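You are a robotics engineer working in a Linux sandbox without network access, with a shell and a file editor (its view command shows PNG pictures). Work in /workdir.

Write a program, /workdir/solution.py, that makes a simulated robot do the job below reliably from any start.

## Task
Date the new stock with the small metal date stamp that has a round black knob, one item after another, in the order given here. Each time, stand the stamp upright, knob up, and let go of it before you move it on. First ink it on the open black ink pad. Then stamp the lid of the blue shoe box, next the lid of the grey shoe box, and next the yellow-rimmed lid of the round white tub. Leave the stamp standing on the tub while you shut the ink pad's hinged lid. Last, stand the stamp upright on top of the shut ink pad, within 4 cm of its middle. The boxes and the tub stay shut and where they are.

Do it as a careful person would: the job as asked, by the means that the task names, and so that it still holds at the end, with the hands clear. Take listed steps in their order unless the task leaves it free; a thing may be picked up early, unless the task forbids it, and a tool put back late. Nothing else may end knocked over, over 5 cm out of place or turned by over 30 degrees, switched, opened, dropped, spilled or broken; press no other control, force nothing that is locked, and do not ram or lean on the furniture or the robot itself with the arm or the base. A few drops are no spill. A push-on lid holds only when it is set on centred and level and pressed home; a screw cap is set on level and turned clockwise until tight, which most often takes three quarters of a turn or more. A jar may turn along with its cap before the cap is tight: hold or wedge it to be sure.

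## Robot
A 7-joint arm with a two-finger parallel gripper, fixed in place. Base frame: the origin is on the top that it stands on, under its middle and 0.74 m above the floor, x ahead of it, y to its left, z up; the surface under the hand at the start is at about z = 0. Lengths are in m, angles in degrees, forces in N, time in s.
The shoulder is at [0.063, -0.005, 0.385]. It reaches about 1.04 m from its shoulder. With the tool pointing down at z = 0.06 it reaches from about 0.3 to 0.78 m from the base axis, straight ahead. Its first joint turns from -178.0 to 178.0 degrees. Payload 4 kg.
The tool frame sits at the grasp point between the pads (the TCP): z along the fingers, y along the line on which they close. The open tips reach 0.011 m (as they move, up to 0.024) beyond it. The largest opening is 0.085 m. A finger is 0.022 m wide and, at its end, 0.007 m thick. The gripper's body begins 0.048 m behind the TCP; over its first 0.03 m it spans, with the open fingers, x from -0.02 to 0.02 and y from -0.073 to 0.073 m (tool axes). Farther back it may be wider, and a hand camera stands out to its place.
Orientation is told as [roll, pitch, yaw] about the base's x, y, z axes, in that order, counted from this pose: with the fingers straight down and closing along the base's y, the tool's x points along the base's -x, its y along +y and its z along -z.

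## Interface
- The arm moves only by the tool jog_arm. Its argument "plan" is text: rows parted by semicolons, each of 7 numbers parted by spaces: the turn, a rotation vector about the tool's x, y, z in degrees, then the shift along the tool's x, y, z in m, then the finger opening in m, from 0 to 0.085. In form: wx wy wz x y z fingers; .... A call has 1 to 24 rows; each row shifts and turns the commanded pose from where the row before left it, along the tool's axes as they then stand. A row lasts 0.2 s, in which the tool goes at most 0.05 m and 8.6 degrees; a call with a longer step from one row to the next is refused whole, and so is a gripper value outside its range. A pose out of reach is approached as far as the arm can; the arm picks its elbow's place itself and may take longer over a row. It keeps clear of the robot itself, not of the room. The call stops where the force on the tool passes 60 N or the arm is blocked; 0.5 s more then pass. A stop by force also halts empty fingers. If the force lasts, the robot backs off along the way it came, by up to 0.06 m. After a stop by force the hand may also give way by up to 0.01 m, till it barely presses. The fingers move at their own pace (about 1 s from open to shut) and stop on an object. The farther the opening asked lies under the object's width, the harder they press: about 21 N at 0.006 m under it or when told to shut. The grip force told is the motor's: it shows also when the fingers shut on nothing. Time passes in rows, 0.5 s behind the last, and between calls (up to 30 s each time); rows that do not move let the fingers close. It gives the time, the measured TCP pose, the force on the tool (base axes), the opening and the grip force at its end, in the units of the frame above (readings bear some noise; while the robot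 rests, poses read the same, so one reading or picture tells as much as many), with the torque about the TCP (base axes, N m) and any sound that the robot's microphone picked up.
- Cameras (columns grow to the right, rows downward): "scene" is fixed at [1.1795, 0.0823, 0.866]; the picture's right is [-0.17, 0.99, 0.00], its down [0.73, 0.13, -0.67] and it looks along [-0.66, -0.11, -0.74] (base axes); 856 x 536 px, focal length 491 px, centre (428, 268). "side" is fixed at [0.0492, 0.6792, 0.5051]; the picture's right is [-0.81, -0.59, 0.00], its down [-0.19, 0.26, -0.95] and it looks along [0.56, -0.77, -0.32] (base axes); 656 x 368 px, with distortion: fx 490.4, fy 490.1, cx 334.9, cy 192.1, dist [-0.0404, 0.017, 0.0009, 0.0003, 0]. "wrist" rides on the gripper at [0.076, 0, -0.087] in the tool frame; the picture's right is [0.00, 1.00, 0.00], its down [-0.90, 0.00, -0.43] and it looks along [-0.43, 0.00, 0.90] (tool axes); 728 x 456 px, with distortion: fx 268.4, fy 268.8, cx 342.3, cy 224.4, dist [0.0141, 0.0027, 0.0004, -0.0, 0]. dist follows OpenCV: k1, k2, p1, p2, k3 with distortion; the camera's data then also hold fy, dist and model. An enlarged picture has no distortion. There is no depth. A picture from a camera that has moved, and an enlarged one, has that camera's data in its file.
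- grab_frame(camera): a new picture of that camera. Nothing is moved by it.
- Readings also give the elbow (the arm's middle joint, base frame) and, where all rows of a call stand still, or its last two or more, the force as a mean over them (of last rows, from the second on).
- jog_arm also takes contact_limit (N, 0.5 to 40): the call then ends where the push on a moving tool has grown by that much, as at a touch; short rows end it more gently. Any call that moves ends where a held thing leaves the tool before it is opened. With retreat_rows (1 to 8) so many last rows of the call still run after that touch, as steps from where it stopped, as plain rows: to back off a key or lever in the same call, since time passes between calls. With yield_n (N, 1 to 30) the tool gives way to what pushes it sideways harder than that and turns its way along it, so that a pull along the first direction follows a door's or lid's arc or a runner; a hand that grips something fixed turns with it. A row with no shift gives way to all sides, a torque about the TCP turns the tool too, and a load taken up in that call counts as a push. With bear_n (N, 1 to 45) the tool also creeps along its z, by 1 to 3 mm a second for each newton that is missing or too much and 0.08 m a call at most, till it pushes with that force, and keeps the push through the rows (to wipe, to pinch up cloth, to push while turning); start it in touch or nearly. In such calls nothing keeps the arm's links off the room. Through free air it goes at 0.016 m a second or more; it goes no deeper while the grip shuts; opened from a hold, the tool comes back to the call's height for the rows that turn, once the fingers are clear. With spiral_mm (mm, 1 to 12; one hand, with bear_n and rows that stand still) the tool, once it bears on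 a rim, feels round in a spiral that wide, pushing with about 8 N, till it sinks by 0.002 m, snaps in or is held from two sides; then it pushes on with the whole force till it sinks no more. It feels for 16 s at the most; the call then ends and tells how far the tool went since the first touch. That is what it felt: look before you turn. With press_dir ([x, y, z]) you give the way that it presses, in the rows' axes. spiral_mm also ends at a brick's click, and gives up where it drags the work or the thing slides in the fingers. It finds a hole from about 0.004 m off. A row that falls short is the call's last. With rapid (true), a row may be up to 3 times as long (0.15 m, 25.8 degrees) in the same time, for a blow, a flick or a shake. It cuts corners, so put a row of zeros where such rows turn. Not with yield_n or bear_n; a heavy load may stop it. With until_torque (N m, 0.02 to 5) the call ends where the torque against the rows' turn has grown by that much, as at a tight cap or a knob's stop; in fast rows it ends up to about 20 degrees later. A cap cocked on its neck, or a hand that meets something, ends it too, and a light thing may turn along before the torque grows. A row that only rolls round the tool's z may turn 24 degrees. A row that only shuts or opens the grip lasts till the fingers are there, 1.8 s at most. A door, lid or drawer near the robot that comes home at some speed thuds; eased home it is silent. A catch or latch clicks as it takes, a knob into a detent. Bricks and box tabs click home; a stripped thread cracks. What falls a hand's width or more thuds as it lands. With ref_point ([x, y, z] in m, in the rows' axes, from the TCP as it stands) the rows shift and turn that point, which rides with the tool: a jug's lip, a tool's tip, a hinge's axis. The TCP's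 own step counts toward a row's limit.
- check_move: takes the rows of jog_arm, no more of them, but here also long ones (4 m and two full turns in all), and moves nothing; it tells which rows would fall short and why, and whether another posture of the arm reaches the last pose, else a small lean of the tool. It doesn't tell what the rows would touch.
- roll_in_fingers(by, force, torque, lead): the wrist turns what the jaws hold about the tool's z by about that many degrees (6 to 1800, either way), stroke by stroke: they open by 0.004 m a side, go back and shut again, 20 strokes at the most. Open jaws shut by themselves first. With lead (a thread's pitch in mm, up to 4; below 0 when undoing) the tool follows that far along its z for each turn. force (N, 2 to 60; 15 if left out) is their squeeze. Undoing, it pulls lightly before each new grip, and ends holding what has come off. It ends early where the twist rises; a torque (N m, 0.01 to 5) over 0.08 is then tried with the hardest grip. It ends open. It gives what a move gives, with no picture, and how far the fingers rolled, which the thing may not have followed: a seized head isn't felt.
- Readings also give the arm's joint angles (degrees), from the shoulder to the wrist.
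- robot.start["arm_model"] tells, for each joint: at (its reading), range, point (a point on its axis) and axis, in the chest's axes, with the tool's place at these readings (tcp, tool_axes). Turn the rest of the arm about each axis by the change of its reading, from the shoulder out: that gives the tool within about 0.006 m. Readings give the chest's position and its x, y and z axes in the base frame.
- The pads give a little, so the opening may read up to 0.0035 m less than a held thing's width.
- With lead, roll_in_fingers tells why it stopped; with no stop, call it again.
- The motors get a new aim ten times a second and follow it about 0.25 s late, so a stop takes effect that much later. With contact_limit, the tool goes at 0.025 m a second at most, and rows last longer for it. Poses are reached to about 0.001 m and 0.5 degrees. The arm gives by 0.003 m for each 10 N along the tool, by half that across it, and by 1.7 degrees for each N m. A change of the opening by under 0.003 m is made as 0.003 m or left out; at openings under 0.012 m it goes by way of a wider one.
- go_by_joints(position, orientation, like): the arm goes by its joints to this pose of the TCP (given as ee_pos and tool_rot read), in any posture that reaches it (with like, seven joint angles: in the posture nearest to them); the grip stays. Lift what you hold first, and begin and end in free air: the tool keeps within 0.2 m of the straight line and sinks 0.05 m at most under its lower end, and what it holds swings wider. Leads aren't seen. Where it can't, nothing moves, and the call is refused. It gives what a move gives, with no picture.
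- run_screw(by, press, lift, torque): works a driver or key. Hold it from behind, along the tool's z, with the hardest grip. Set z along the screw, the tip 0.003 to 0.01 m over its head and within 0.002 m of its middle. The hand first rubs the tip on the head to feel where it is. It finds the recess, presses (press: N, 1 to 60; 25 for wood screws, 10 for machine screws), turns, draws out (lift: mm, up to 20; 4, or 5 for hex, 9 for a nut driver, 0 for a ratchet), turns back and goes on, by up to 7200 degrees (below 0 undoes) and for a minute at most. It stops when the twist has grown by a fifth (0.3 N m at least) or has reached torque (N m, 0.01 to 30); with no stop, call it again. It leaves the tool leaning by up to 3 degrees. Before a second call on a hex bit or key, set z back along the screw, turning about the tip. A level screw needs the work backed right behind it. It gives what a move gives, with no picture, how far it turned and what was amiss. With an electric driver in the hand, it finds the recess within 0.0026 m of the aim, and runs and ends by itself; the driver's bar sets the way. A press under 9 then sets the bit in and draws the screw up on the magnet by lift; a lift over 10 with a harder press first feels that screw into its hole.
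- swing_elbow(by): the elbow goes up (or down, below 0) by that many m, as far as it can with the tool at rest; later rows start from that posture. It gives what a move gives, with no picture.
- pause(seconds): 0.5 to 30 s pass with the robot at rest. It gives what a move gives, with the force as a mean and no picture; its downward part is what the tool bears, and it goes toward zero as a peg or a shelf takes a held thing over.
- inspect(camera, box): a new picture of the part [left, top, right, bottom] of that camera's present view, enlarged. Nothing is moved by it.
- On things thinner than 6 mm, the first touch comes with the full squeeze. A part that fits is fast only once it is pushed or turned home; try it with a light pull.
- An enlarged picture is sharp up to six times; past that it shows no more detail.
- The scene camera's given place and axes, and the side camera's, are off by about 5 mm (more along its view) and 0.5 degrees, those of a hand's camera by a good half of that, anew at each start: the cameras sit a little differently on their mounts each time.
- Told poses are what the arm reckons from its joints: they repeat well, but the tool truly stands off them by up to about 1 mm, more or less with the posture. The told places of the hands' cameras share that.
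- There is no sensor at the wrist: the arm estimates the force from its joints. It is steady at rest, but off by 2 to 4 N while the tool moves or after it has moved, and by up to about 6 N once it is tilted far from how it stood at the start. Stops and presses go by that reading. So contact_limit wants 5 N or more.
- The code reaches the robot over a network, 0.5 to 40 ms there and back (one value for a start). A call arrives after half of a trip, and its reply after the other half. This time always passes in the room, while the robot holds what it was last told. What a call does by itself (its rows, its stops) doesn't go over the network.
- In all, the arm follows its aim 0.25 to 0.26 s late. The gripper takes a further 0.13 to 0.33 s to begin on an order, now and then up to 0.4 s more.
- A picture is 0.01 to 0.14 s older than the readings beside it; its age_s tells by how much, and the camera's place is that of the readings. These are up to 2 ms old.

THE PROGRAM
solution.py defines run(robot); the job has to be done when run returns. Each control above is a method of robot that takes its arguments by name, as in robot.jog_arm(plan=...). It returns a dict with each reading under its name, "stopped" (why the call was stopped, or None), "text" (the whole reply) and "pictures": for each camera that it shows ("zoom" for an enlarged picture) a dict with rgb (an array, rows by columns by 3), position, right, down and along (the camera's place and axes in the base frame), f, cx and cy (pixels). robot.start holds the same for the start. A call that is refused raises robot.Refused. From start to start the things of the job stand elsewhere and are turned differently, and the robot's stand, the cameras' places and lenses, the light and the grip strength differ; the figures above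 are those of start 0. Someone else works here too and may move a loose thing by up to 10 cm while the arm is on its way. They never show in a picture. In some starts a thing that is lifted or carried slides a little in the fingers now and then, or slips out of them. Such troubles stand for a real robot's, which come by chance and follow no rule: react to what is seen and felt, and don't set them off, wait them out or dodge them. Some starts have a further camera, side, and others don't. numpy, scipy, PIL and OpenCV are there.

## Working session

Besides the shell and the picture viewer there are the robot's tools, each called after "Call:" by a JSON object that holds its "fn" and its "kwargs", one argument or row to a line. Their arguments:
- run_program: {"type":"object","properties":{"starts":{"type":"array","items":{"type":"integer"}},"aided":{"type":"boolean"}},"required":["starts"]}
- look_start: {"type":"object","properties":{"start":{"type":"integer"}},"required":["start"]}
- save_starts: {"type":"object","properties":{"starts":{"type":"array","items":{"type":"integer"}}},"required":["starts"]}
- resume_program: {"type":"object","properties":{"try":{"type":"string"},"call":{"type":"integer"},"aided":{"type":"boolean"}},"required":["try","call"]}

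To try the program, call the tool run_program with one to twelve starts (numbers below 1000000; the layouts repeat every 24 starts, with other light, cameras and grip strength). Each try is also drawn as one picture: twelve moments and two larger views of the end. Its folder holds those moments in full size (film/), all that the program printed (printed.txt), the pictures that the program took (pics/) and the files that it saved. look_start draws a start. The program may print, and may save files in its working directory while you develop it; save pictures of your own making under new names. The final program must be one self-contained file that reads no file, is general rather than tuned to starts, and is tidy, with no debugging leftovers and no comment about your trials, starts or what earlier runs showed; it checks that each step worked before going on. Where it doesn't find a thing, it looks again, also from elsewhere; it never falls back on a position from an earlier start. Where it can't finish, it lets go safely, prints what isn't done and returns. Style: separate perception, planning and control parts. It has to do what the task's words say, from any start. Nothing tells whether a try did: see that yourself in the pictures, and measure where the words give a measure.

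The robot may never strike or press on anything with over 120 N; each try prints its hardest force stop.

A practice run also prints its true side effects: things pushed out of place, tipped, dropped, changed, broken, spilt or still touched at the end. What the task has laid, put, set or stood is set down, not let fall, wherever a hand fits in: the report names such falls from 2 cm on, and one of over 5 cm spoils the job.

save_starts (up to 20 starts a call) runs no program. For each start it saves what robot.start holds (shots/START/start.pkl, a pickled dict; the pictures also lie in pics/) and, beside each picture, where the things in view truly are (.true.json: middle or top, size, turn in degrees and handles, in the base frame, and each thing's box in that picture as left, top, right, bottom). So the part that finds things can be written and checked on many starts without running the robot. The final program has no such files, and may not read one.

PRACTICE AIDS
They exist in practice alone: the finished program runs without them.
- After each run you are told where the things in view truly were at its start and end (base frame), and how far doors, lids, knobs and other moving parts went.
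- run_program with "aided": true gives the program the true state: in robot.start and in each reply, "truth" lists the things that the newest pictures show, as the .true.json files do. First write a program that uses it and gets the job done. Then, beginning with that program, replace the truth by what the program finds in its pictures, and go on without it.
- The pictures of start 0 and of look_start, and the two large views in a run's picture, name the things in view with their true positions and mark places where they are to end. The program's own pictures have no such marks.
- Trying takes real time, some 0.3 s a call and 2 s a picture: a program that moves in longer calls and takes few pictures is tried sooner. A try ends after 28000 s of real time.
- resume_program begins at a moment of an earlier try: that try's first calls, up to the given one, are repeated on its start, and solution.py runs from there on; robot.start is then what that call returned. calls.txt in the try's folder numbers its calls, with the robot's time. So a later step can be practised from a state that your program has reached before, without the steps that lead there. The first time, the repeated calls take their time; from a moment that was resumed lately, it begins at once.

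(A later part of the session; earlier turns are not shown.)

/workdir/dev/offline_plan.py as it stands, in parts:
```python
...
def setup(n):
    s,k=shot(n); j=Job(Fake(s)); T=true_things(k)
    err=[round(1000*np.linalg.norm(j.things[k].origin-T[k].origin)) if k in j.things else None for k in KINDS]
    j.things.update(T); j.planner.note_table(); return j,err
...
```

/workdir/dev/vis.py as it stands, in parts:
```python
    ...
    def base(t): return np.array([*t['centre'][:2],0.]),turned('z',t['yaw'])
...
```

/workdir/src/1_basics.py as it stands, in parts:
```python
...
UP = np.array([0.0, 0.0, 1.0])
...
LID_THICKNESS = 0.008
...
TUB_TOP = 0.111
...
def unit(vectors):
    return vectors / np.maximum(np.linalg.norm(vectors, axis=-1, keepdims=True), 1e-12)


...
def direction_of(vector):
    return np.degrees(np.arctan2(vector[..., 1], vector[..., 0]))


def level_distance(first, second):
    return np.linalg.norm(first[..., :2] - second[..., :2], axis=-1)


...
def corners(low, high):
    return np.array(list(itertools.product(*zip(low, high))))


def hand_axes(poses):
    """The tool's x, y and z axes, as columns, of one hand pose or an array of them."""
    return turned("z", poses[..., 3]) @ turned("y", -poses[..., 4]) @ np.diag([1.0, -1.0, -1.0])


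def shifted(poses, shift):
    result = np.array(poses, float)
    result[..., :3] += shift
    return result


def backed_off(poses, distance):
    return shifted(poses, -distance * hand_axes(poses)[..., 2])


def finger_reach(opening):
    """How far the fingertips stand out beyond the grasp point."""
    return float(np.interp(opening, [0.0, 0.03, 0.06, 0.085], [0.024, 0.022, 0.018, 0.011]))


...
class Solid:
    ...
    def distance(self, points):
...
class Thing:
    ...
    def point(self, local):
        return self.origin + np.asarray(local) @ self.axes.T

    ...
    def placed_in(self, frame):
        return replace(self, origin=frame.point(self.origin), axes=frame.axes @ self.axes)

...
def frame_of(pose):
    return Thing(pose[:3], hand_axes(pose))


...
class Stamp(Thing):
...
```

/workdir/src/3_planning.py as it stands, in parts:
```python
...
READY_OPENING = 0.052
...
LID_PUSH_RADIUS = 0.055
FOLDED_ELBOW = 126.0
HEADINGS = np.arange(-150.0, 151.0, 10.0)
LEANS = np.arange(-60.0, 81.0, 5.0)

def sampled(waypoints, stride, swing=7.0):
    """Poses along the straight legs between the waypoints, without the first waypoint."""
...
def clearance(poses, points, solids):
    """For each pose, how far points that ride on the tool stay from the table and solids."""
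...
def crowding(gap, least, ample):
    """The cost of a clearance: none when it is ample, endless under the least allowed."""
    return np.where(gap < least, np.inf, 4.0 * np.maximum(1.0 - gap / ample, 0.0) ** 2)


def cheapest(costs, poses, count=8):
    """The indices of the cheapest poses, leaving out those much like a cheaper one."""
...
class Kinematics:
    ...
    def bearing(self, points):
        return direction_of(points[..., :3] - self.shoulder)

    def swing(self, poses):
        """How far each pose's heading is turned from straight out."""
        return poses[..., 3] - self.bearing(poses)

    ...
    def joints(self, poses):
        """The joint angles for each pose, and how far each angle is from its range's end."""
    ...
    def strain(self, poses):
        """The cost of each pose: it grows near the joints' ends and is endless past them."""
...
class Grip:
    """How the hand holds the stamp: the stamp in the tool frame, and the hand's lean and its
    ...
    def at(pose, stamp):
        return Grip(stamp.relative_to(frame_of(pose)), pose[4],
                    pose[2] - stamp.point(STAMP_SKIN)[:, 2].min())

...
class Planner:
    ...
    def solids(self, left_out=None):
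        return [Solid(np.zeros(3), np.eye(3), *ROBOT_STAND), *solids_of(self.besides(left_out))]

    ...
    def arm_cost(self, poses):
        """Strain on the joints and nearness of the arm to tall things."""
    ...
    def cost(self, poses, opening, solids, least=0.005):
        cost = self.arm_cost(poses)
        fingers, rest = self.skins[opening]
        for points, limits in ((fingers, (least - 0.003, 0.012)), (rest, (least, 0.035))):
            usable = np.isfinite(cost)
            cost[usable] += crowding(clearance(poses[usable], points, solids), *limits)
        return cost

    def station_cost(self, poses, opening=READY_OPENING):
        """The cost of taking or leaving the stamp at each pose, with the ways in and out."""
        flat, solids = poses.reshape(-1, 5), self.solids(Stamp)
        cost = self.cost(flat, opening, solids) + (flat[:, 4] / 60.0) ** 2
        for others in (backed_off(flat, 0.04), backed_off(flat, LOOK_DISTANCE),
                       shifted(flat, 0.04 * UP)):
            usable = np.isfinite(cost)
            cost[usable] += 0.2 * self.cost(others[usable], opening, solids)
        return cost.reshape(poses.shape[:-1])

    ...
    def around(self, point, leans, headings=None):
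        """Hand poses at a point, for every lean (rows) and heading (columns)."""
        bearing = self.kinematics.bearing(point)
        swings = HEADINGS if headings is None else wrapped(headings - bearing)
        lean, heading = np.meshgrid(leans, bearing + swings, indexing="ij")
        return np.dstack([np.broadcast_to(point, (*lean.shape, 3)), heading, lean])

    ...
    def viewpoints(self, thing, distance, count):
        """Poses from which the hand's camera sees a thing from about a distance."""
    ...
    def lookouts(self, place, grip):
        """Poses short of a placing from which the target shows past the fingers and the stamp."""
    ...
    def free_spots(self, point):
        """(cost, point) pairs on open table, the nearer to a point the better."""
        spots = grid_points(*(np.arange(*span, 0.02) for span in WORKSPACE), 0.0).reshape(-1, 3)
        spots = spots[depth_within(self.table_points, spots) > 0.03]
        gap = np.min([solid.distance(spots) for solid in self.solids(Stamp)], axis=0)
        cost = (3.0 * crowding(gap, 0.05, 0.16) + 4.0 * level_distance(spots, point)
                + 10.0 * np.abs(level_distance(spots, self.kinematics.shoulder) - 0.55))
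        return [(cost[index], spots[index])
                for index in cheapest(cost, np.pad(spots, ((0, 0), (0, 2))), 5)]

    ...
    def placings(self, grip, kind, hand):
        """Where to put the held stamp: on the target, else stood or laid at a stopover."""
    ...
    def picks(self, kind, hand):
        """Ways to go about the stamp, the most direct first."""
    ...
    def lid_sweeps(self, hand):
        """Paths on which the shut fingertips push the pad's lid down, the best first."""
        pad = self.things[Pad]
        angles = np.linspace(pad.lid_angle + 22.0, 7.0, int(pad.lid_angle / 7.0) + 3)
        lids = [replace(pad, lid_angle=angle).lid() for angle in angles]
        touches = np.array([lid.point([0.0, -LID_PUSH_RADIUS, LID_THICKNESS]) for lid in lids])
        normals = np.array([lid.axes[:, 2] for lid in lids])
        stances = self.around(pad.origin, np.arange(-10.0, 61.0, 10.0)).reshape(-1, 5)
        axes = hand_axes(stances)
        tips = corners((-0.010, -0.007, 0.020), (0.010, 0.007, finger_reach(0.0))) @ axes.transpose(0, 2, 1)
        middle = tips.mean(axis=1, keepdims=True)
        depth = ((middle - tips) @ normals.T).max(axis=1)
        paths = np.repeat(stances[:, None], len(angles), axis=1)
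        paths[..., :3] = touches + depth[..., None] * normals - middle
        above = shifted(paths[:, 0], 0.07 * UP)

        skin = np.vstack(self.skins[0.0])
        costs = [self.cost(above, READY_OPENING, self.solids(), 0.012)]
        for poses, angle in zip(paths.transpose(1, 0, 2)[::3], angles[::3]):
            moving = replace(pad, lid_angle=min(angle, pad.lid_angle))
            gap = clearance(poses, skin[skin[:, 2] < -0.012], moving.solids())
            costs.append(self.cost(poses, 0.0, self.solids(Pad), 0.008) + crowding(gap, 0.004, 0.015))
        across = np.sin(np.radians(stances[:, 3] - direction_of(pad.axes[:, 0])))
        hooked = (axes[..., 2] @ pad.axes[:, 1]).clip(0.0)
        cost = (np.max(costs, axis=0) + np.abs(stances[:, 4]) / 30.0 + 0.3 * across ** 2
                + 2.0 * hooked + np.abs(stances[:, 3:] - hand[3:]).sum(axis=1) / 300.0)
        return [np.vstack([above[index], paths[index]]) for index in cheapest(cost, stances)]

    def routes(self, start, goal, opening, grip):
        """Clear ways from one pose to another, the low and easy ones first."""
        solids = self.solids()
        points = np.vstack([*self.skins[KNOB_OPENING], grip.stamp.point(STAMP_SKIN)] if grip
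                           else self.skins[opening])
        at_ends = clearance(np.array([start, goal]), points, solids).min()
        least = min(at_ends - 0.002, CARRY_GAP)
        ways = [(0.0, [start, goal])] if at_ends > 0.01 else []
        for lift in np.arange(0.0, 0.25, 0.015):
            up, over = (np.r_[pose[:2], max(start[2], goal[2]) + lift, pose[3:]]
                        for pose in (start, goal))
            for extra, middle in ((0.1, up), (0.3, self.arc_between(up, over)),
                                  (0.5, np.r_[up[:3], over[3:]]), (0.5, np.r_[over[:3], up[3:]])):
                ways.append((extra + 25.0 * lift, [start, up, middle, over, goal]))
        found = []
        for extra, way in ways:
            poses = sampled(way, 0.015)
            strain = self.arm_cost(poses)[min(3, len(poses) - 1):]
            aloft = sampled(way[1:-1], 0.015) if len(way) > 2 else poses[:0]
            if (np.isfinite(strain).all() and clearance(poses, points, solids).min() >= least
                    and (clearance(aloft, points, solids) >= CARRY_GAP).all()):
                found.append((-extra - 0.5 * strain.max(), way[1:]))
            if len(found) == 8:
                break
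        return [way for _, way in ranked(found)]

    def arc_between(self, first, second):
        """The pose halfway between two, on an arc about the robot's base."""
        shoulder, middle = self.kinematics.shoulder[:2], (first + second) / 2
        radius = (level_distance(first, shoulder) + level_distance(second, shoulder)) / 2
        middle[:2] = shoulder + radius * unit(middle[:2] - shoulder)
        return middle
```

```bash
cd /workdir; cat dev/offline_plan.py; echo ------; cat dev/build.sh; echo -----; cat dev/common.py; echo -----; cat dev/vis.py; echo -----; sed -n 1,90p dev/aided_job.py; echo ----; cat dev/recs.py; cat dev/base.py
```

```text
exec(open('dev/common.py').read())
for f in('src/1_basics.py','src/2a_engine.py','src/2b_search.py','src/3_planning.py','src/4_control.py','src/5_job.py','dev/vis.py'): exec(open(f).read())
class Fake:
    def __init__(s,st): s.start=st
def setup(n):
    s,k=shot(n); j=Job(Fake(s)); T=true_things(k)
    err=[round(1000*np.linalg.norm(j.things[k].origin-T[k].origin)) if k in j.things else None for k in KINDS]
    j.things.update(T); j.planner.note_table(); return j,err
if __name__=='__main__':
  for n in range(int(sys.argv[1]),int(sys.argv[2])):
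    t0=time.time(); j,err=setup(n); pl=j.planner; K=j.kinematics; line=f'{n} {err} '
    hand=pl.viewpoints(j.things[Pad],.27,4)[0]; j4=0
    def go(goal,op,grip):
        global hand,j4
        r=pl.routes(hand,goal,op,grip)
        if r: j4=max(j4,K.joints(sampled([hand,*r[0]],.02))[0][:,3].max())
        hand=goal; return '' if r else '!'
    for i,kind in enumerate((Pad,BlueBox,GreyBox,Tub,Pad)):
        if i==4:
            sw=pl.lid_sweeps(hand); line+=' lid(%d,%d)'%(K.swing(sw[0][0]),sw[0][0][4])+go(sw[0][0],READY_OPENING,None); j.things[Pad]=replace(j.things[Pad],lid_angle=0.)
        mv=next(pl.picks(kind,hand)); f=go(backed_off(mv.pose,.1),READY_OPENING,None); hand=mv.pose
        g=Grip.at(mv.pose,j.things.pop(Stamp)); pc=next(pl.placings(g,kind,hand)); lo=pl.lookouts(pc.pose,g); f+=go(lo[0],0.,g); f+=go(shifted(pc.pose,.02*UP),0.,g)
        j.things[Stamp]=g.stamp.placed_in(frame_of(pc.pose)); hand=backed_off(pc.pose,.1)
        line+=' %s[L%d %d>%d o%d c%.0f+%.0f%s%s%s]'%(kind.__name__[0],mv.pose[4],K.swing(mv.pose),K.swing(pc.pose),1000*level_distance(j.things[Stamp].origin,j.things[kind].origin),pl.arm_cost(mv.pose[None])[0],pl.arm_cost(pc.pose[None])[0],'' if pc.on_target else ' STOPOVER','' if len(lo)>1 else ' NOLOOK',f)
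    print(line,'J4',round(j4),'%.0fs'%(time.time()-t0),flush=True)
------
cd /workdir; cat src/1_basics.py src/2a_engine.py src/2b_search.py src/3_planning.py src/4_control.py src/5_job.py > ${OUT:-solution.py}; for f in "$@"; do cat $f >> ${OUT:-solution.py}; done
-----
import sys,json,time,pickle,glob; sys.path.insert(0,'dev')
from recs import *; from sheet import sheet
def shot(n):
    s=pickle.load(open(f'shots/{n}/start.pkl','rb')); k={}
    for cam in s['pictures']:
        for t in json.load(open(f'shots/{n}/pics/000_{cam}.true.json'))['things']:
            key=t['name']
            if key=='box lid':
                old=[q for q in k if q.startswith('box') and np.linalg.norm(np.subtract(k[q]['centre'],t['centre']))<0.2]
                key=old[0] if old else 'box%d'%sum(q.startswith('box') for q in k)
            k[key]=t
    return s,k
def named(T):
    a,b=T.pop('box0'),T.pop('box1')
    if np.linalg.norm(a.origin-T['tub'].origin)>np.linalg.norm(b.origin-T['tub'].origin): a,b=b,a
    T['blue box'],T['grey box']=a,b; return T
-----
def draw(view,thing,im=None,col=(0,255,0),parts=None):
    im=view.rgb[:,:,::-1].copy() if im is None else im
    o=Outline(view,parts or meshes_of(thing))
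    for p,n,l in zip(o.pixels,o.normals,o.lengths):
        t=np.array([n[1],-n[0]])*l*o.scale*0.3
        cv2.line(im,tuple(((p-t)*16).astype(int)),tuple(((p+t)*16).astype(int)),col,1,cv2.LINE_AA,4)
    return im
def crop(view,im,P,half):
    u=view.project(P); h=int(view.camera.pixels_per_metre(P)*half)
    return cv2.getRectSubPix(im,(int(2*h),int(2*h)),tuple(map(float,u)))
def true_things(k):
    out={}
    def base(t): return np.array([*t['centre'][:2],0.]),turned('z',t['yaw'])
    t=k['date stamp']
    if t['tilt']<8: out[Stamp]=Stamp(np.array([*t['centre'][:2],t['foot_top_z'][0]]),turned('z',t['yaw']))
    out[Pad]=Pad(*base(k['ink pad']),k['ink pad lid']['now']); out[Tub]=Tub(*base(k['lid']))
    a,b=sorted((k['box0'],k['box1']),key=lambda t:np.linalg.norm(t['centre']-out[Tub].origin))
    out[BlueBox]=BlueBox(*base(a)); out[GreyBox]=GreyBox(*base(b))
    return out
SH=np.array([0.06,0,0.385])
def yawerr(a,b):
    e=direction_of(a.axes[:,0])-direction_of(b.axes[:,0])
    return float(wrapped(e) if isinstance(a,Pad) else 0 if isinstance(a,Tub) else wrapped(2*e)/2)
-----
import pickle, time
class Tap:
    def __init__(s,robot):
        s.robot=robot; s.start=robot.start; s.Refused=robot.Refused; s.n=0; s.known={}; s.last=robot.start; s.tag='start'; s.log=[]
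        s.note(robot.start,'start')
    def note(s,r,name):
        if 'ee_pos' in r: s.last=r
        for t in r.get('truth',[]):
            key=t['name']
            if key=='box lid':
                old=[k for k in s.known if k.startswith('box') and np.linalg.norm(np.subtract(s.known[k]['centre'],t['centre']))<0.2]
                key=old[0] if old else 'box%d'%sum(k.startswith('box') for k in s.known)
            elif key not in('date stamp','ink pad','ink pad lid','lid'): continue
            if key in s.known and key!='date stamp' and key!='ink pad lid' and np.linalg.norm(np.subtract(s.known[key]['centre'],t['centre']))>0.003:
                print('MOVED',s.last['clock'],key,s.known[key]['centre'],t['centre'],s.known[key].get('yaw'),t.get('yaw'))
            s.known[key]=t
        if r.get('pictures'):
            pics={k:dict(v,rgb=cv2.imencode('.png',v['rgb'])[1]) for k,v in r['pictures'].items()}
            pickle.dump(dict(tag=s.tag,pictures=pics,known=dict(s.known),reading={k:v for k,v in s.last.items() if k not in('pictures','truth')}),open('rec%03d.pkl'%s.n,'wb'))
    def __getattr__(s,name):
        f=getattr(s.robot,name)
        def call(**k):
            r=f(**k); s.n+=1; s.note(r,name)
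            if name=='check_move':
                if 'short' in r['text']: print('   chk',r['text'][:170])
            elif 'ee_pos' in r:
                extra=[l for l in r['text'].split('\n') if l.split(':')[0] not in('clock','ee_pos','tool_rot','contact_force','ft_torque','opening','gripper_force','joint angles','elbow','chest position','chest axes','mean force',"joints allow a turn about the tool's z of")]
                print('  ',s.n,name[:3],r['clock'],r['ee_pos'],r['tool_rot'],r['opening'],np.round(r['joint angles']).astype(int).tolist(),r['stopped'] or '',str(extra)[:200] if extra else '')
            return r
        return call
def from_truth(tap,things):
    k=tap.known
    def base(t): return np.array([*t['centre'][:2],0.]),turned('z',t['yaw'])
    t=k['date stamp']; things['stamp']=Stamp(np.array([*t['centre'][:2],t['foot_top_z'][0]]),turned('z',t['yaw']))
    things['pad']=Pad(*base(k['ink pad']),k['ink pad lid']['now'])
    things['tub']=Tub(*base(k['lid']))
    things['blue box']=Box(*base(k['box0'])); things['grey box']=Box(*base(k['box1']))
    c=tap.start['pictures']['scene']
    def blue(b):
        d=b.origin+0.12*UP+b.axes@[0,0.05,0]-c['position']; u=c['cx']+c['f']*(d@c['right'])/(d@c['along']); v=c['cy']+c['f']*(d@c['down'])/(d@c['along'])
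        p=c['rgb'][int(v),int(u)].astype(float); return p[2]-p[0]
    if blue(things['blue box'])<blue(things['grey box']): things['blue box'],things['grey box']=things['grey box'],things['blue box']
def zoom(robot,cam,c,P,half):
    d=P-c['position']; z=d@c['along']; u=c['cx']+c['f']*(d@c['right'])/z; v=c['cy']+c['f']*(d@c['down'])/z; h=c['f']*half/z
    H,W=c['rgb'].shape[:2]
    box=[int(max(0,u-1.6*h)),int(max(0,v-h)),int(min(W,u+1.6*h)),int(min(H,v+h))]
    if box[2]-box[0]>10 and box[3]-box[1]>10: return robot.inspect(camera=cam,box=box)
def run(robot):
    robot=Tap(robot); kin=Kinematics(robot.start); arm=Arm(robot,kin); things={}; from_truth(robot,things); pl=Planner(kin,things)
    def look(tag,P=None,half=0.06,scene=False):
        robot.tag=tag
        if scene: robot.grab_frame(camera='scene')
        else:
            pos,ax=arm.measured(); c=dict(robot.start['pictures']['wrist'],position=pos+ax@[0.076,0,-0.087],right=ax[:,1],down=ax@[-.9026,0,-.4306],along=ax@[-.4306,0,.9026])
            if P is None: robot.grab_frame(camera='wrist')
            else: zoom(robot,'wrist',c,P,half)
        from_truth(robot,things); t=robot.known['date stamp']; pos,ax=arm.measured()
        print(tag,'stamp',t['centre'],t['yaw'],t['tilt'],'in hand',np.round((t['centre']-pos)@ax*1000),'lid',things['pad'].lid_angle)
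    def go(goal,opening,load=None,then=()):
        for way in itertools.islice(pl.routes(arm.pose,goal,opening,load),4):
            if arm.reaches([*way[1:],*then]): return way
    mid=np.mean([things[n].origin for n in('stamp','pad','tub')],axis=0); b=kin.bearing(mid)
    over=np.r_[(kin.shoulder+turned('z',b)@[0.42,0,0])[:2],0.38,b,20.]
    print('posture',arm.change_posture(over)); look('overview'); look('overview scene',scene=True)
    def move(name):
        for attempt in range(3):
            target=things[name]; t0=time.time()
            spot=target.origin+target.top*UP
            opts=pl.transfers(target,spot); print('==',name,len(opts),'%.1fs'%(time.time()-t0))
            load=corners((-.028,-.028,0),(.028,.028,.036))
            for tr in opts:
                st=things['stamp']; ld=(st.point(corners((-.024,-.013,0),(.024,.013,.036)))-tr.pick[:3])@hand_axes(tr.pick)
                carry=next(pl.routes(tr.pick,shifted(tr.place,0.02*UP),KNOB_OPENING,ld),None)
                print('  option',np.round(tr.pick,3),np.round(tr.place,3),carry is not None)
                if carry is None: continue
                way=go(backed_off(tr.pick,LOOK_DISTANCE),RELEASE_OPENING,then=[*carry,tr.place])
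                if way: break
            else: raise Unfinished(name)
            arm.opening=RELEASE_OPENING; arm.follow(way[1:])
            look('pre '+name,st.point([0,0,.04]))
            if np.linalg.norm(things['stamp'].origin-st.origin)>0.004: print('STAMP MOVED'); continue
            arm.follow([backed_off(tr.pick,0.045)]); look('near '+name,st.point([0,0,.04]))
            if np.linalg.norm(things['stamp'].origin-st.origin)>0.004: print('STAMP MOVED'); arm.follow([backed_off(tr.pick,0.1)]); continue
            arm.follow([tr.pick],0.015); arm.set_fingers(0.0); look('held '+name,st.point([0,0,.04]))
            ok=arm.follow(carry[1:-1]); look('hover '+name)
            ok=ok and arm.follow(carry[-1:]); look('low '+name,arm.position-0.03*UP)
            if not ok or not arm.holds_knob:
                print('LOST'); arm.rest(1); look('lost'); look('lost scene',scene=True); raise Unfinished('lost')
            hit=arm.touch(shifted(tr.place,-0.012*UP)); print('touch',hit,np.round((arm.position-tr.place[:3])*1000,1))
            arm.set_fingers(RELEASE_OPENING); arm.follow([backed_off(arm.pose,LOOK_DISTANCE)],0.02)
----
import glob,pickle,cv2,numpy as np
def load(f):
    d=pickle.load(open(f,'rb'))
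    for p in d['pictures'].values(): p['rgb']=cv2.imdecode(p['rgb'],1)
    return d
def recs(pattern,tags=None):
    for f in sorted(glob.glob(f'runs/{pattern}/rec*.pkl')):
        d=pickle.load(open(f,'rb'))
        if tags is None or any(d['tag'].startswith(t) for t in tags):
            for p in d['pictures'].values(): p['rgb']=cv2.imdecode(p['rgb'],1)
            d['file']=f; yield d
def label(d,k=None):
    im=(d['pictures'][k] if k else list(d['pictures'].values())[0])['rgb'][:,:,::-1].copy()
    cv2.putText(im,d['file'][9:-4].replace('/rec',':')+' '+d['tag'],(8,28),0,0.9,(0,255,255),2); return im
import numpy as np, cv2, pickle, time
from scipy.spatial.transform import Rotation as Rot
R0=np.diag([-1.,1,-1])
def rot_of(r): return Rot.from_euler('xyz',r['tool_rot'],degrees=True).as_matrix()@R0
def toolR(yaw,tilt=0.,flip=False):
    R=Rot.from_euler('ZY',[yaw,-tilt],degrees=True).as_matrix()@R0
    return R@np.diag([-1,-1,1]) if flip else R
def project(c,P):
    P=np.atleast_2d(P)-c['position']
    z=P@c['along']; x=P@c['right']/z; y=P@c['down']/z
    if 'dist' in c:
        k1,k2,p1,p2,k3=c['dist']; r2=x*x+y*y; s=1+k1*r2+k2*r2*r2+k3*r2**3
        x,y=x*s+2*p1*x*y+p2*(r2+2*x*x),y*s+p1*(r2+2*y*y)+2*p2*x*y
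    return np.c_[c['cx']+c['f']*x,c['cy']+c.get('fy',c['f'])*y]
class Arm:
    def __init__(s,robot):
        s.robot=robot; s.r=robot.start; s.g=0.085
    @property
    def p(s): return np.array(s.r['ee_pos'])
    @property
    def R(s): return rot_of(s.r)
    def rows(s,p,R,g,step=0.045,p0=None,R0_=None):
        p0=s.p if p0 is None else p0; Ra=s.R if R0_ is None else R0_
        w=Rot.from_matrix(Ra.T@R).as_rotvec(degrees=True)
        n=int(max(1,np.ceil(np.linalg.norm(p-p0)/step),np.ceil(np.linalg.norm(w)/8)))
        out=[];Rc=Ra
        for i in range(n):
            d=Rc.T@(p-p0)/n
            out.append([*(w/n),*d,g]); Rc=Rc@Rot.from_rotvec(w/n,degrees=True).as_matrix()
        return out
    def jog(s,rows,**k):
        for i in range(0,len(rows),24):
            s.r=s.robot.jog_arm(plan='; '.join(' '.join('%.5f'%v for v in r) for r in rows[i:i+24]),**k)
            if s.r['stopped']: break
        return s.r
    def go(s,p,R=None,g=None,step=0.045,**k):
        if g is not None: s.g=g
        R=s.R if R is None else R
        return s.jog(s.rows(np.array(p,float),R,s.g,step),**k)
    def grip(s,g):
        s.g=g; return s.jog([[0,0,0,0,0,0,g]])
def zoom(robot,cam,c,P,half):
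    u=project(c,P)[0]; d=(np.array(P)-c['position'])@c['along']; h=c['f']*half/d
    H,W=c['rgb'].shape[:2]
    box=[int(max(0,u[0]-h)),int(max(0,u[1]-h)),int(min(W,u[0]+h)),int(min(H,u[1]+h))]
    return robot.inspect(camera=cam,box=box)
def thing(r,name):
    return [t for t in r['truth'] if t['name']==name]
```

```bash
cd /workdir; cat > dev/d1.py <<'EOF'
exec(open('dev/offline_plan.py').read().split("if __name__")[0])
for n in (9,19):
    j,err=setup(n); pl=j.planner; K=j.kinematics
    for k,t in j.things.items(): print(k.__name__,t.origin.round(3),round(direction_of(t.axes[:,0])), round(level_distance(t.origin,K.shoulder),2), round(K.bearing(t.origin)))
    self=pl; pad=j.things[Pad]; j.things[Stamp]=Stamp(j.things[Tub].origin+TUB_TOP*UP)
    hand=pl.viewpoints(pad,.27,4)[0]
    import inspect as I
    src=open('src/3_planning.py').read(); body=src[src.index('        pad = self.things[Pad]\n        angles'):src.index('        return [np.vstack([above[index]')]
    import textwrap; exec(textwrap.dedent(body))
    c=np.array(costs); print(np.isfinite(c).sum(axis=1), len(stances))
    print('arm',np.isfinite(pl.arm_cost(above)).sum(),[np.isfinite(pl.arm_cost(paths[:,i])).sum() for i in range(0,len(angles),3)])
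    print('strain',np.isfinite(K.strain(above)).sum(),[np.isfinite(K.strain(paths[:,i])).sum() for i in range(0,len(angles),3)])
    print(np.isfinite(c[1:]).all(axis=0).sum())
    print('room',pl.room.distance(pad.origin), [round(float(s.distance(pad.origin+.03*UP)),3) for s in pl.solids(Pad)])
EOF
OMP_NUM_THREADS=1 python dev/d1.py
```

```text
BlueBox [ 0.82  -0.128  0.   ] 180 0.77 -10
GreyBox [ 0.4   -0.128  0.   ] 180 0.36 -21
Tub [0.862 0.121 0.   ] 81 0.81 9
Pad [0.645 0.058 0.   ] -102 0.59 6
Stamp [0.356 0.154 0.   ] 137 0.33 27
[170   0 127 147 158 174 176] 248
arm 195 [np.int64(192), np.int64(197), np.int64(204), np.int64(212), np.int64(220), np.int64(224)]
strain 195 [np.int64(192), np.int64(197), np.int64(204), np.int64(212), np.int64(220), np.int64(224)]
0
room 0.4396589587396122 [0.505, 0.087, 0.121, 0.167, 0.215, 0.241]
BlueBox [ 0.82  -0.175  0.   ] 180 0.78 -13
GreyBox [ 0.4   -0.175  0.   ] 180 0.38 -27
Tub [0.939 0.041 0.   ] -7 0.88 3
Pad [0.559 0.024 0.   ] 118 0.5 3
Stamp [0.407 0.165 0.   ] -111 0.38 25
[182   1 118 149 166 189 194] 248
arm 211 [np.int64(216), np.int64(215), np.int64(222), np.int64(235), np.int64(238), np.int64(238)]
strain 224 [np.int64(230), np.int64(229), np.int64(232), np.int64(239), np.int64(240), np.int64(238)]
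1
room 0.3605551275463989 [0.419, 0.141, 0.099, 0.321, 0.365, 0.384]
```

```bash
cd /workdir; python - <<'EOF'
p='src/3_planning.py'; s=open(p).read()
old=s[s.index("        angles = np.linspace(pad.lid_angle + 22.0"):s.index("        across = np.sin(np.radians(stances[:, 3]")]
new='''        angles = np.linspace(pad.lid_angle, 7.0, int(pad.lid_angle / 7.0) + 2)
        lids = [replace(pad, lid_angle=angle).lid() for angle in angles]
        touches = np.array([lid.point([0.0, -LID_PUSH_RADIUS, LID_THICKNESS]) for lid in lids])
        normals = np.array([lid.axes[:, 2] for lid in lids])
        stances = self.around(pad.origin, np.arange(-10.0, 61.0, 10.0)).reshape(-1, 5)
        axes = hand_axes(stances)
        tips = corners((-0.010, -0.007, 0.020), (0.010, 0.007, finger_reach(0.0)))
        tips = tips @ axes.transpose(0, 2, 1)
        middle = tips.mean(axis=1, keepdims=True)
        depth = ((middle - tips) @ normals.T).max(axis=1)
        paths = np.repeat(stances[:, None], len(angles), axis=1)
        paths[..., :3] = touches + depth[..., None] * normals - middle
        behind = shifted(paths[:, 0], 0.025 * np.r_[normals[0, :2], max(normals[0, 2], 0.0)])
        above = shifted(behind, 0.07 * UP)

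        skin = np.vstack(self.skins[0.0])
        costs = [self.cost(above, READY_OPENING, self.solids(), 0.012),
                 self.cost(behind, 0.0, self.solids(), 0.008)]
        for poses, angle in zip(paths.transpose(1, 0, 2)[::3], angles[::3]):
            lid = replace(pad, lid_angle=angle).solids()
            gap = clearance(poses, skin[skin[:, 2] < -0.012], lid)
            costs.append(self.cost(poses, 0.0, self.solids(Pad), 0.008)
                         + crowding(gap, 0.0, 0.015))
'''
s=s.replace(old,new)
s=s.replace("        return [np.vstack([above[index], paths[index]]) for index in cheapest(cost, stances)]","        return [np.vstack([above[index], behind[index], paths[index]])\n                for index in cheapest(cost, stances)]")
open(p,'w').write(s)
EOF
cat > dev/d2.py <<'EOF'
exec(open('dev/offline_plan.py').read().split("if __name__")[0])
np.set_printoptions(precision=3,suppress=True,linewidth=200)
for n in map(int,sys.argv[1:]):
    j,err=setup(n); pl=j.planner; K=j.kinematics
    hand=pl.viewpoints(j.things[Pad],.27,4)[0]
    def go(goal,op,grip,tag):
        global hand
        r=pl.routes(hand,goal,op,grip)
        if not r:
            print(n,tag,'from',hand,K.swing(hand).round(),K.joints(hand[None])[0].round(),'to',goal,K.swing(goal).round(),K.joints(goal[None])[0].round())
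            up,over=(np.r_[p[:2],.25,p[3:]] for p in(hand,goal)); P=sampled([hand,up,over,goal],.04,15)
            print(np.c_[P,K.joints(P)[0].round(),K.strain(P),pl.arm_cost(P)])
        hand=goal
    for i,kind in enumerate((Pad,BlueBox,GreyBox,Tub)):
        mv=next(pl.picks(kind,hand)); go(backed_off(mv.pose,.1),READY_OPENING,None,'pick'); hand=mv.pose
        g=Grip.at(mv.pose,j.things.pop(Stamp)); pc=next(pl.placings(g,kind,hand)); lo=pl.lookouts(pc.pose,g); go(lo[0],0.,g,'look'); go(shifted(pc.pose,.02*UP),0.,g,'hover')
        j.things[Stamp]=g.stamp.placed_in(frame_of(pc.pose)); hand=backed_off(pc.pose,.1)
EOF
OMP_NUM_THREADS=1 python dev/d2.py 1 3 5
```

```text
1 look from [  0.459   0.209   0.083 -32.377 -35.   ] -60.0 [[ 12.  61.   0.  81. -26.  66. -27.]] to [  0.82   -0.277   0.23  119.961 -35.   ] 140.0 [[-10.  64.  -0.  41.  32.  55. 116.]]
[[  0.459   0.209   0.116 -32.377 -35.     12.     58.      0.     82.    -25.     69.    -29.      0.      0.003]
 [  0.459   0.209   0.15  -32.377 -35.     12.     54.      0.     82.    -25.     72.    -30.      0.      0.003]
 [  0.459   0.209   0.183 -32.377 -35.     12.     51.      0.     81.    -24.     76.    -32.      0.      0.003]
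 [  0.459   0.209   0.217 -32.377 -35.     12.     48.      0.     80.    -24.     79.    -34.      0.      0.003]
 [  0.459   0.209   0.25  -32.377 -35.     12.     46.      0.     79.    -24.     83.    -35.      0.      0.003]
 [  0.482   0.179   0.25  -22.855 -35.     11.     50.      0.     70.    -18.     91.    -29.      0.      0.003]
 [  0.504   0.148   0.25  -13.334 -35.     10.     54.      0.     61.    -13.     98.    -21.      0.007   0.01 ]
 [  0.527   0.118   0.25   -3.813 -35.      9.     58.      0.     52.     -8.    105.    -13.      0.287   0.289]
 [  0.549   0.087   0.25    5.708 -35.      9.     62.      0.     43.     -2.    110.     -3.      0.848   0.848]
 [  0.572   0.057   0.25   15.229 -35.      9.     65.      0.     35.      4.    114.      7.        inf     inf]
 [  0.594   0.027   0.25   24.75  -35.      8.     68.      0.     29.     10.    117.     18.        inf     inf]
 [  0.617  -0.004   0.25   34.271 -35.      8.     70.      0.     24.     17.    117.     30.        inf     inf]
 [  0.64   -0.034   0.25   43.792 -35.      7.     72.      0.     21.     22.    115.     41.        inf     inf]
 [  0.662  -0.064   0.25   53.313 -35.      6.     71.      0.     22.     27.    110.     51.      1.935   1.935]
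 [  0.685  -0.095   0.25   62.835 -35.      5.     70.      0.     25.     30.    104.     60.      1.023   1.023]
 [  0.707  -0.125   0.25   72.356 -35.      4.     68.      0.     29.     33.     96.     68.      0.505   0.505]
 [  0.73   -0.155   0.25   81.877 -35.      2.     66.      0.     33.     34.     88.     77.      0.272   0.272]
 [  0.752  -0.186   0.25   91.398 -35.     -1.     65.     -0.     37.     36.     79.     85.      0.128   0.128]
 [  0.775  -0.216   0.25  100.919 -35.     -4.     63.     -0.     40.     36.     71.     94.      0.058   0.058]
 [  0.797  -0.247   0.25  110.44  -35.     -7.     63.     -0.     41.     35.     63.    105.      0.068   0.068]
 [  0.82   -0.277   0.25  119.961 -35.    -10.     63.     -0.     40.     31.     57.    118.      0.219   0.858]
 [  0.82   -0.277   0.23  119.961 -35.    -10.     64.     -0.     41.     32.     55.    116.      0.17    0.809]]
3 pick from [   0.73    -0.285    0.281 -160.879  -25.   ] -138.0 [[ -31.   52.   -0.   52.  -22.   60. -122.]] to [  0.753  -0.241   0.284 -60.879  20.   ] -42.0 [[-13.  56.  -0.  43.  16.  69. -52.]]
[[   0.73    -0.285    0.25  -160.879  -25.     -31.      54.      -0.      55.     -23.      57.    -120.       0.19     0.239]
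 [   0.733   -0.279    0.25  -148.379  -19.375  -30.      60.      -0.      40.     -18.      71.    -114.       0.167    0.238]
 [   0.736   -0.274    0.25  -135.879  -13.75   -28.      67.      -0.      22.     -13.      86.    -108.       1.115    1.186]
 [   0.739   -0.268    0.25  -123.379   -8.125  -25.      77.      -0.       0.      -8.     102.    -100.         inf      inf]
 [   0.742   -0.263    0.25  -110.879   -2.5    -22.      77.      -0.       0.      -3.     103.     -89.         inf      inf]
 [   0.745   -0.258    0.25   -98.379    3.125  -19.      77.      -0.       0.       3.     103.     -78.         inf      inf]
 [   0.748   -0.252    0.25   -85.879    8.75   -17.      74.      -0.       5.       8.      97.     -68.         inf      inf]
 [   0.75    -0.247    0.25   -73.379   14.375  -14.      64.      -0.      30.      13.      79.     -61.       0.422    0.422]
 [   0.753   -0.241    0.25   -60.879   20.     -13.      57.      -0.      46.      16.      64.     -53.       0.       0.   ]
 [   0.753   -0.241    0.284  -60.879   20.     -13.      56.      -0.      43.      16.      69.     -52.       0.01     0.01 ]]
5 pick from [   0.818    0.032    0.17  -124.688  -30.   ] -127.0 [[  -8.   66.   -0.   46.  -32.   58. -102.]] to [ 0.802  0.01   0.147 55.312 50.   ] 55.0 [[-17.  68.  -0.  61. -64.  54. 114.]]
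[[   0.818    0.032    0.21  -124.688  -30.      -8.      63.      -0.      44.     -31.      62.    -104.       0.029    0.045]
 [   0.818    0.032    0.25  -124.688  -30.      -8.      61.      -0.      41.     -29.      66.    -107.       0.076    0.092]
 [   0.816    0.03     0.25  -111.831  -24.286   -7.      72.      -0.      14.     -23.      87.    -105.       1.908    1.924]
 [   0.815    0.029    0.25   -98.974  -18.571   -5.      78.      -0.       0.     -19.     100.     -97.         inf      inf]
 [   0.814    0.027    0.25   -86.117  -12.857   -3.      78.      -0.       0.     -13.     104.     -86.         inf      inf]
 [   0.813    0.026    0.25   -73.259   -7.143   -1.      77.      -0.       0.      -7.     105.     -74.         inf      inf]
 [   0.812    0.024    0.25   -60.402   -1.429    1.      77.       0.       0.      -1.     104.     -62.         inf      inf]
 [   0.811    0.023    0.25   -47.545    4.286    3.      77.       0.       0.       3.     101.     -50.         inf      inf]
 [   0.81     0.021    0.25   -34.688   10.       4.      70.       0.      16.       6.      86.     -39.       1.628    1.628]
 [   0.809    0.019    0.25   -21.831   15.714    4.      60.       0.      40.       7.      67.     -28.       0.057    0.057]
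 [   0.808    0.018    0.25    -8.974   21.429    3.      53.       0.      54.       6.      51.     -15.       0.       0.   ]
 [   0.807    0.016    0.25     3.883   27.143    1.      50.       0.      65.      -2.      38.       5.       0.       0.   ]
 [   0.806    0.015    0.25    16.741   32.857   -3.      48.      -0.      72.     -21.      31.      36.       0.       0.   ]
 [   0.805    0.013    0.25    29.598   38.571   -8.      49.      -0.      74.     -44.      33.      70.       0.       0.016]
 [   0.803    0.012    0.25    42.455   44.286  -13.      53.      -0.      70.     -56.      44.      93.       0.       0.519]
 [   0.802    0.01     0.25    55.312   50.     -17.      59.      -0.      60.     -58.      59.     104.       0.023    0.926]
 [   0.802    0.01     0.216   55.312   50.     -17.      62.      -0.      61.     -60.      57.     107.       0.047    0.95 ]
 [   0.802    0.01     0.182   55.312   50.     -17.      65.      -0.      61.     -62.      56.     111.       0.076    0.979]
 [   0.802    0.01     0.147   55.312   50.     -17.      68.      -0.      61.     -64.      54.     114.       0.11     1.013]]
```

```bash
cd /workdir; python - <<'EOF'
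p='src/3_planning.py'; s=open(p).read()
s=s.replace("""        cost = self.cost(flat, opening, solids) + (flat[:, 4] / 60.0) ** 2
""","""        cost = (self.cost(flat, opening, solids) + (self.kinematics.swing(flat) / 150.0) ** 2
                + (flat[:, 4] / np.where(flat[:, 4] > 0, 60.0, 40.0)) ** 2)
""")
old=s[s.index("            for extra, middle in ((0.1, up)"):s.index("        found = []")]
new='''            arc, hub = self.between(up, over), self.between(up, over, EASY_RADIUS)
            for extra, middle in ((0.1, []), (0.3, [arc]), (0.5, [np.r_[up[:3], over[3:]]]),
                                  (0.5, [np.r_[over[:3], up[3:]]]),
                                  (1.0, [np.r_[hub[:3], up[3:]], np.r_[hub[:3], over[3:]]])):
                ways.append((extra + 25.0 * lift, [start, up, *middle, over, goal]))
'''
s=s.replace(old,new)
old=s[s.index("    def arc_between"):]
new='''    def between(self, first, second, radius=None):
        """The pose halfway between two, on an arc about the robot's base."""
        shoulder, middle = self.kinematics.shoulder[:2], (first + second) / 2
        radius = radius or (level_distance(first, shoulder) + level_distance(second, shoulder)) / 2
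        middle[:2] = shoulder + radius * unit(middle[:2] - shoulder)
        return middle


'''
s=s.replace(old,new)
s=s.replace("FOLDED_ELBOW = 126.0\n","FOLDED_ELBOW = 126.0\nEASY_RADIUS = 0.55\n")
s=s.replace("10.0 * np.abs(level_distance(spots, self.kinematics.shoulder) - 0.55))","10.0 * np.abs(level_distance(spots, self.kinematics.shoulder) - EASY_RADIUS))")
open(p,'w').write(s)
EOF
export OMP_NUM_THREADS=1; (python dev/offline_plan.py 0 10 > /tmp/a.txt 2>&1 &  python dev/offline_plan.py 10 20 > /tmp/b.txt 2>&1; wait); cat /tmp/a.txt /tmp/b.txt
```

```text
0 [2, 13, 4, 7, 3]  P[L-20 40>-20 o0 c0+0] B[L25 20>0 o0 c0+0] G[L25 0>-40 o0 c0+0] T[L20 -40>-40 o0 c0+0] lid(-25,-10) P[L15 -30>-30 o0 c0+0] J4 124 8s
1 [5, 8, 2, 4, 14]  P[L-25 0>-50 o0 c0+0] B[L-35 -60>140 o0 c0+1!] G[L25 -20>-50 o0 c1+0] T[L20 -50>-40 o0 c0+0] lid(-89,-10) P[L30 -40>50 o0 c0+0] J4 125 9s
2 [9, 7, 7, 8, 13]  P[L5 90>70 o0 c0+1] B[L20 70>10 o0 c0+0] G[L20 10>-30 o59 c0+0] T[L50 -110>10 o0 c1+0] lid(48,10) P[L50 10>30 o0 c0+0] J4 126 9s
3 [13, 3, 7, 2, 8]  P[L-15 -40>-50 o0 c0+0] B[L15 -60>-10 o0 c0+0] G[L15 20>-59 o0 c0+0] T[L25 -59>0 o0 c0+0] lid(-48,-10) P[L30 20>70 o0 c0+0] J4 123 9s
4 [9, 8, 9, 16, 2]  P[L-20 0>-50 o0 c0+0] B[L25 50>10 o0 c0+0] G[L25 -10>-39 o0 c0+0] T[L40 -50>0 o0 c0+0] lid(11,0) P[L40 0>20 o0 c0+0] J4 125 9s
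5 [9, 4, 6, 7, 9]  P[L-30 10>-130 o0 c0+0] B[L50 50>-10 o0 c0+0] G[L50 -10>-40 o0 c0+0] T[L65 -40>0 o0 c0+1] lid(-47,20) P[L65 0>0 o0 c1+0] J4 126 8s
6 [1, 7, 4, 6, 0]  P[L-5 20>20 o0 c0+0] B[L30 39>-50 o0 c0+0] G[L25 -50>-90 o0 c0+1] T[L15 -90>-40 o0 c0+0] lid(59,10) P[L5 -40>-40 o0 c0+0] J4 121 11s
7 [15, 6, 14, 19, 18]  P[L15 20>20 o0 c0+0] B[L-10 10>10 o0 c0+0] G[L-20 9>-69 o0 c0+0] T[L-20 -69>-39 o0 c0+0] lid(-110,0) P[L0 -40>-40 o0 c0+0] J4 124 11s
8 [6, 3, 6, 90, 5]  P[L-20 -80>30 o0 c0+0] B[L25 -10>0 o0 c0+0] G[L25 10>-60 o0 c0+0] T[L45 -70>0 o0 c0+0] lid(24,-10) P[L40 0>-20 o0 c1+0] J4 133 9s
9 [6, 3, 8, 0, 4]  P[L-10 -50>-40 o0 c0+0] B[L20 -40>-20 o0 c0+0] G[L20 -30>-80 o0 c0+0] T[L25 -80>-10 o0 c0+0] lid(-7,0) P[L25 -10>-20 o0 c0+0] J4 122 10s
10 [4, 6, 3, 4, 4]  P[L-20 -90>-40 o0 c0+0] B[L0 -40>-40 o0 c0+0] G[L-15 -40>-40 o29 c0+1] T[L-15 -40>-39 o0 c1+0] lid(-60,10) P[L5 -29>-30 o0 c0+0] J4 121 11s
11 [8, 7, 3, 5, 4]  P[L0 -80>-40 o0 c1+0] B[L30 -40>-10 o0 c0+0] G[L30 -20>-50 o0 c0+0] T[L20 -60>-40 o0 c0+0] lid(-41,-10) P[L15 -40>-40 o0 c0+0] J4 124 9s
12 [9, 14, 8, 11, 5]  P[L-20 60>10 o0 c0+0] B[L30 70>0 o0 c0+0] G[L40 -29>-49 o0 c0+0] T[L35 -50>-10 o0 c0+0] lid(8,-10) P[L35 -10>70 o0 c0+0] J4 123 9s
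13 [13, 16, 12, 5, 19]  P[L-20 -30>0 o0 c0+0] B[L30 -30>0 o0 c0+1] G[L35 -10>-40 o0 c0+0] T[L25 -50>-20 o0 c0+0] lid(8,-10) P[L20 0>0 o0 c0+0] J4 127 9s
14 [6, 6, 5, 6, 6]  P[L5 -80>-70 o0 c0+0] B[L20 -70>-20 o0 c0+0] G[L15 0>-70 o0 c0+0] T[L20 -70>0 o0 c0+0] lid(-8,0) P[L25 10>9 o0 c0+0] J4 123 10s
15 [7, 3, 5, 3, 4]  P[L-20 -60>-70 o0 c0+0] B[L15 60>-10 o0 c0+0] G[L15 -10>-50 o29 c0+0] T[L15 -50>10 o0 c0+0] lid(17,30) P[L20 29>30 o0 c0+0] J4 122 10s
16 [13, 2, 11, 7, 11]  P[L-30 50>100 o0 c0+0] B[L35 40>0 o0 c0+0] G[L35 0>-50 o0 c0+0] T[L60 -60>0 o0 c0+0] lid(-7,0) P[L60 0>-20 o0 c0+0] J4 128 9s
17 [11, 15, 9, 7, 2]  P[L-20 80>0 o0 c0+0] B[L20 60>10 o0 c0+0] G[L20 -20>-60 o0 c0+0] T[L30 -70>-10 o0 c1+0] lid(-17,0) P[L30 -10>70 o0 c0+0] J4 124 9s
18 [8, 3, 10, 15, 17]  P[L20 50>50 o0 c0+0] B[L20 59>0 o0 c0+0] G[L30 0>-60 o0 c0+1] T[L30 -60>-20 o0 c1+0] lid(-19,0) P[L15 -10>10 o0 c0+0] J4 122 9s
19 [11, 8, 12, 2, 1]  P[L5 40>40 o0 c0+0] B[L20 40>-10 o0 c0+0] G[L20 -10>-80 o0 c0+1] T[L40 -70>-10 o0 c0+0] lid(-64,0) P[L35 -10>-40 o0 c0+0] J4 126 10s
```

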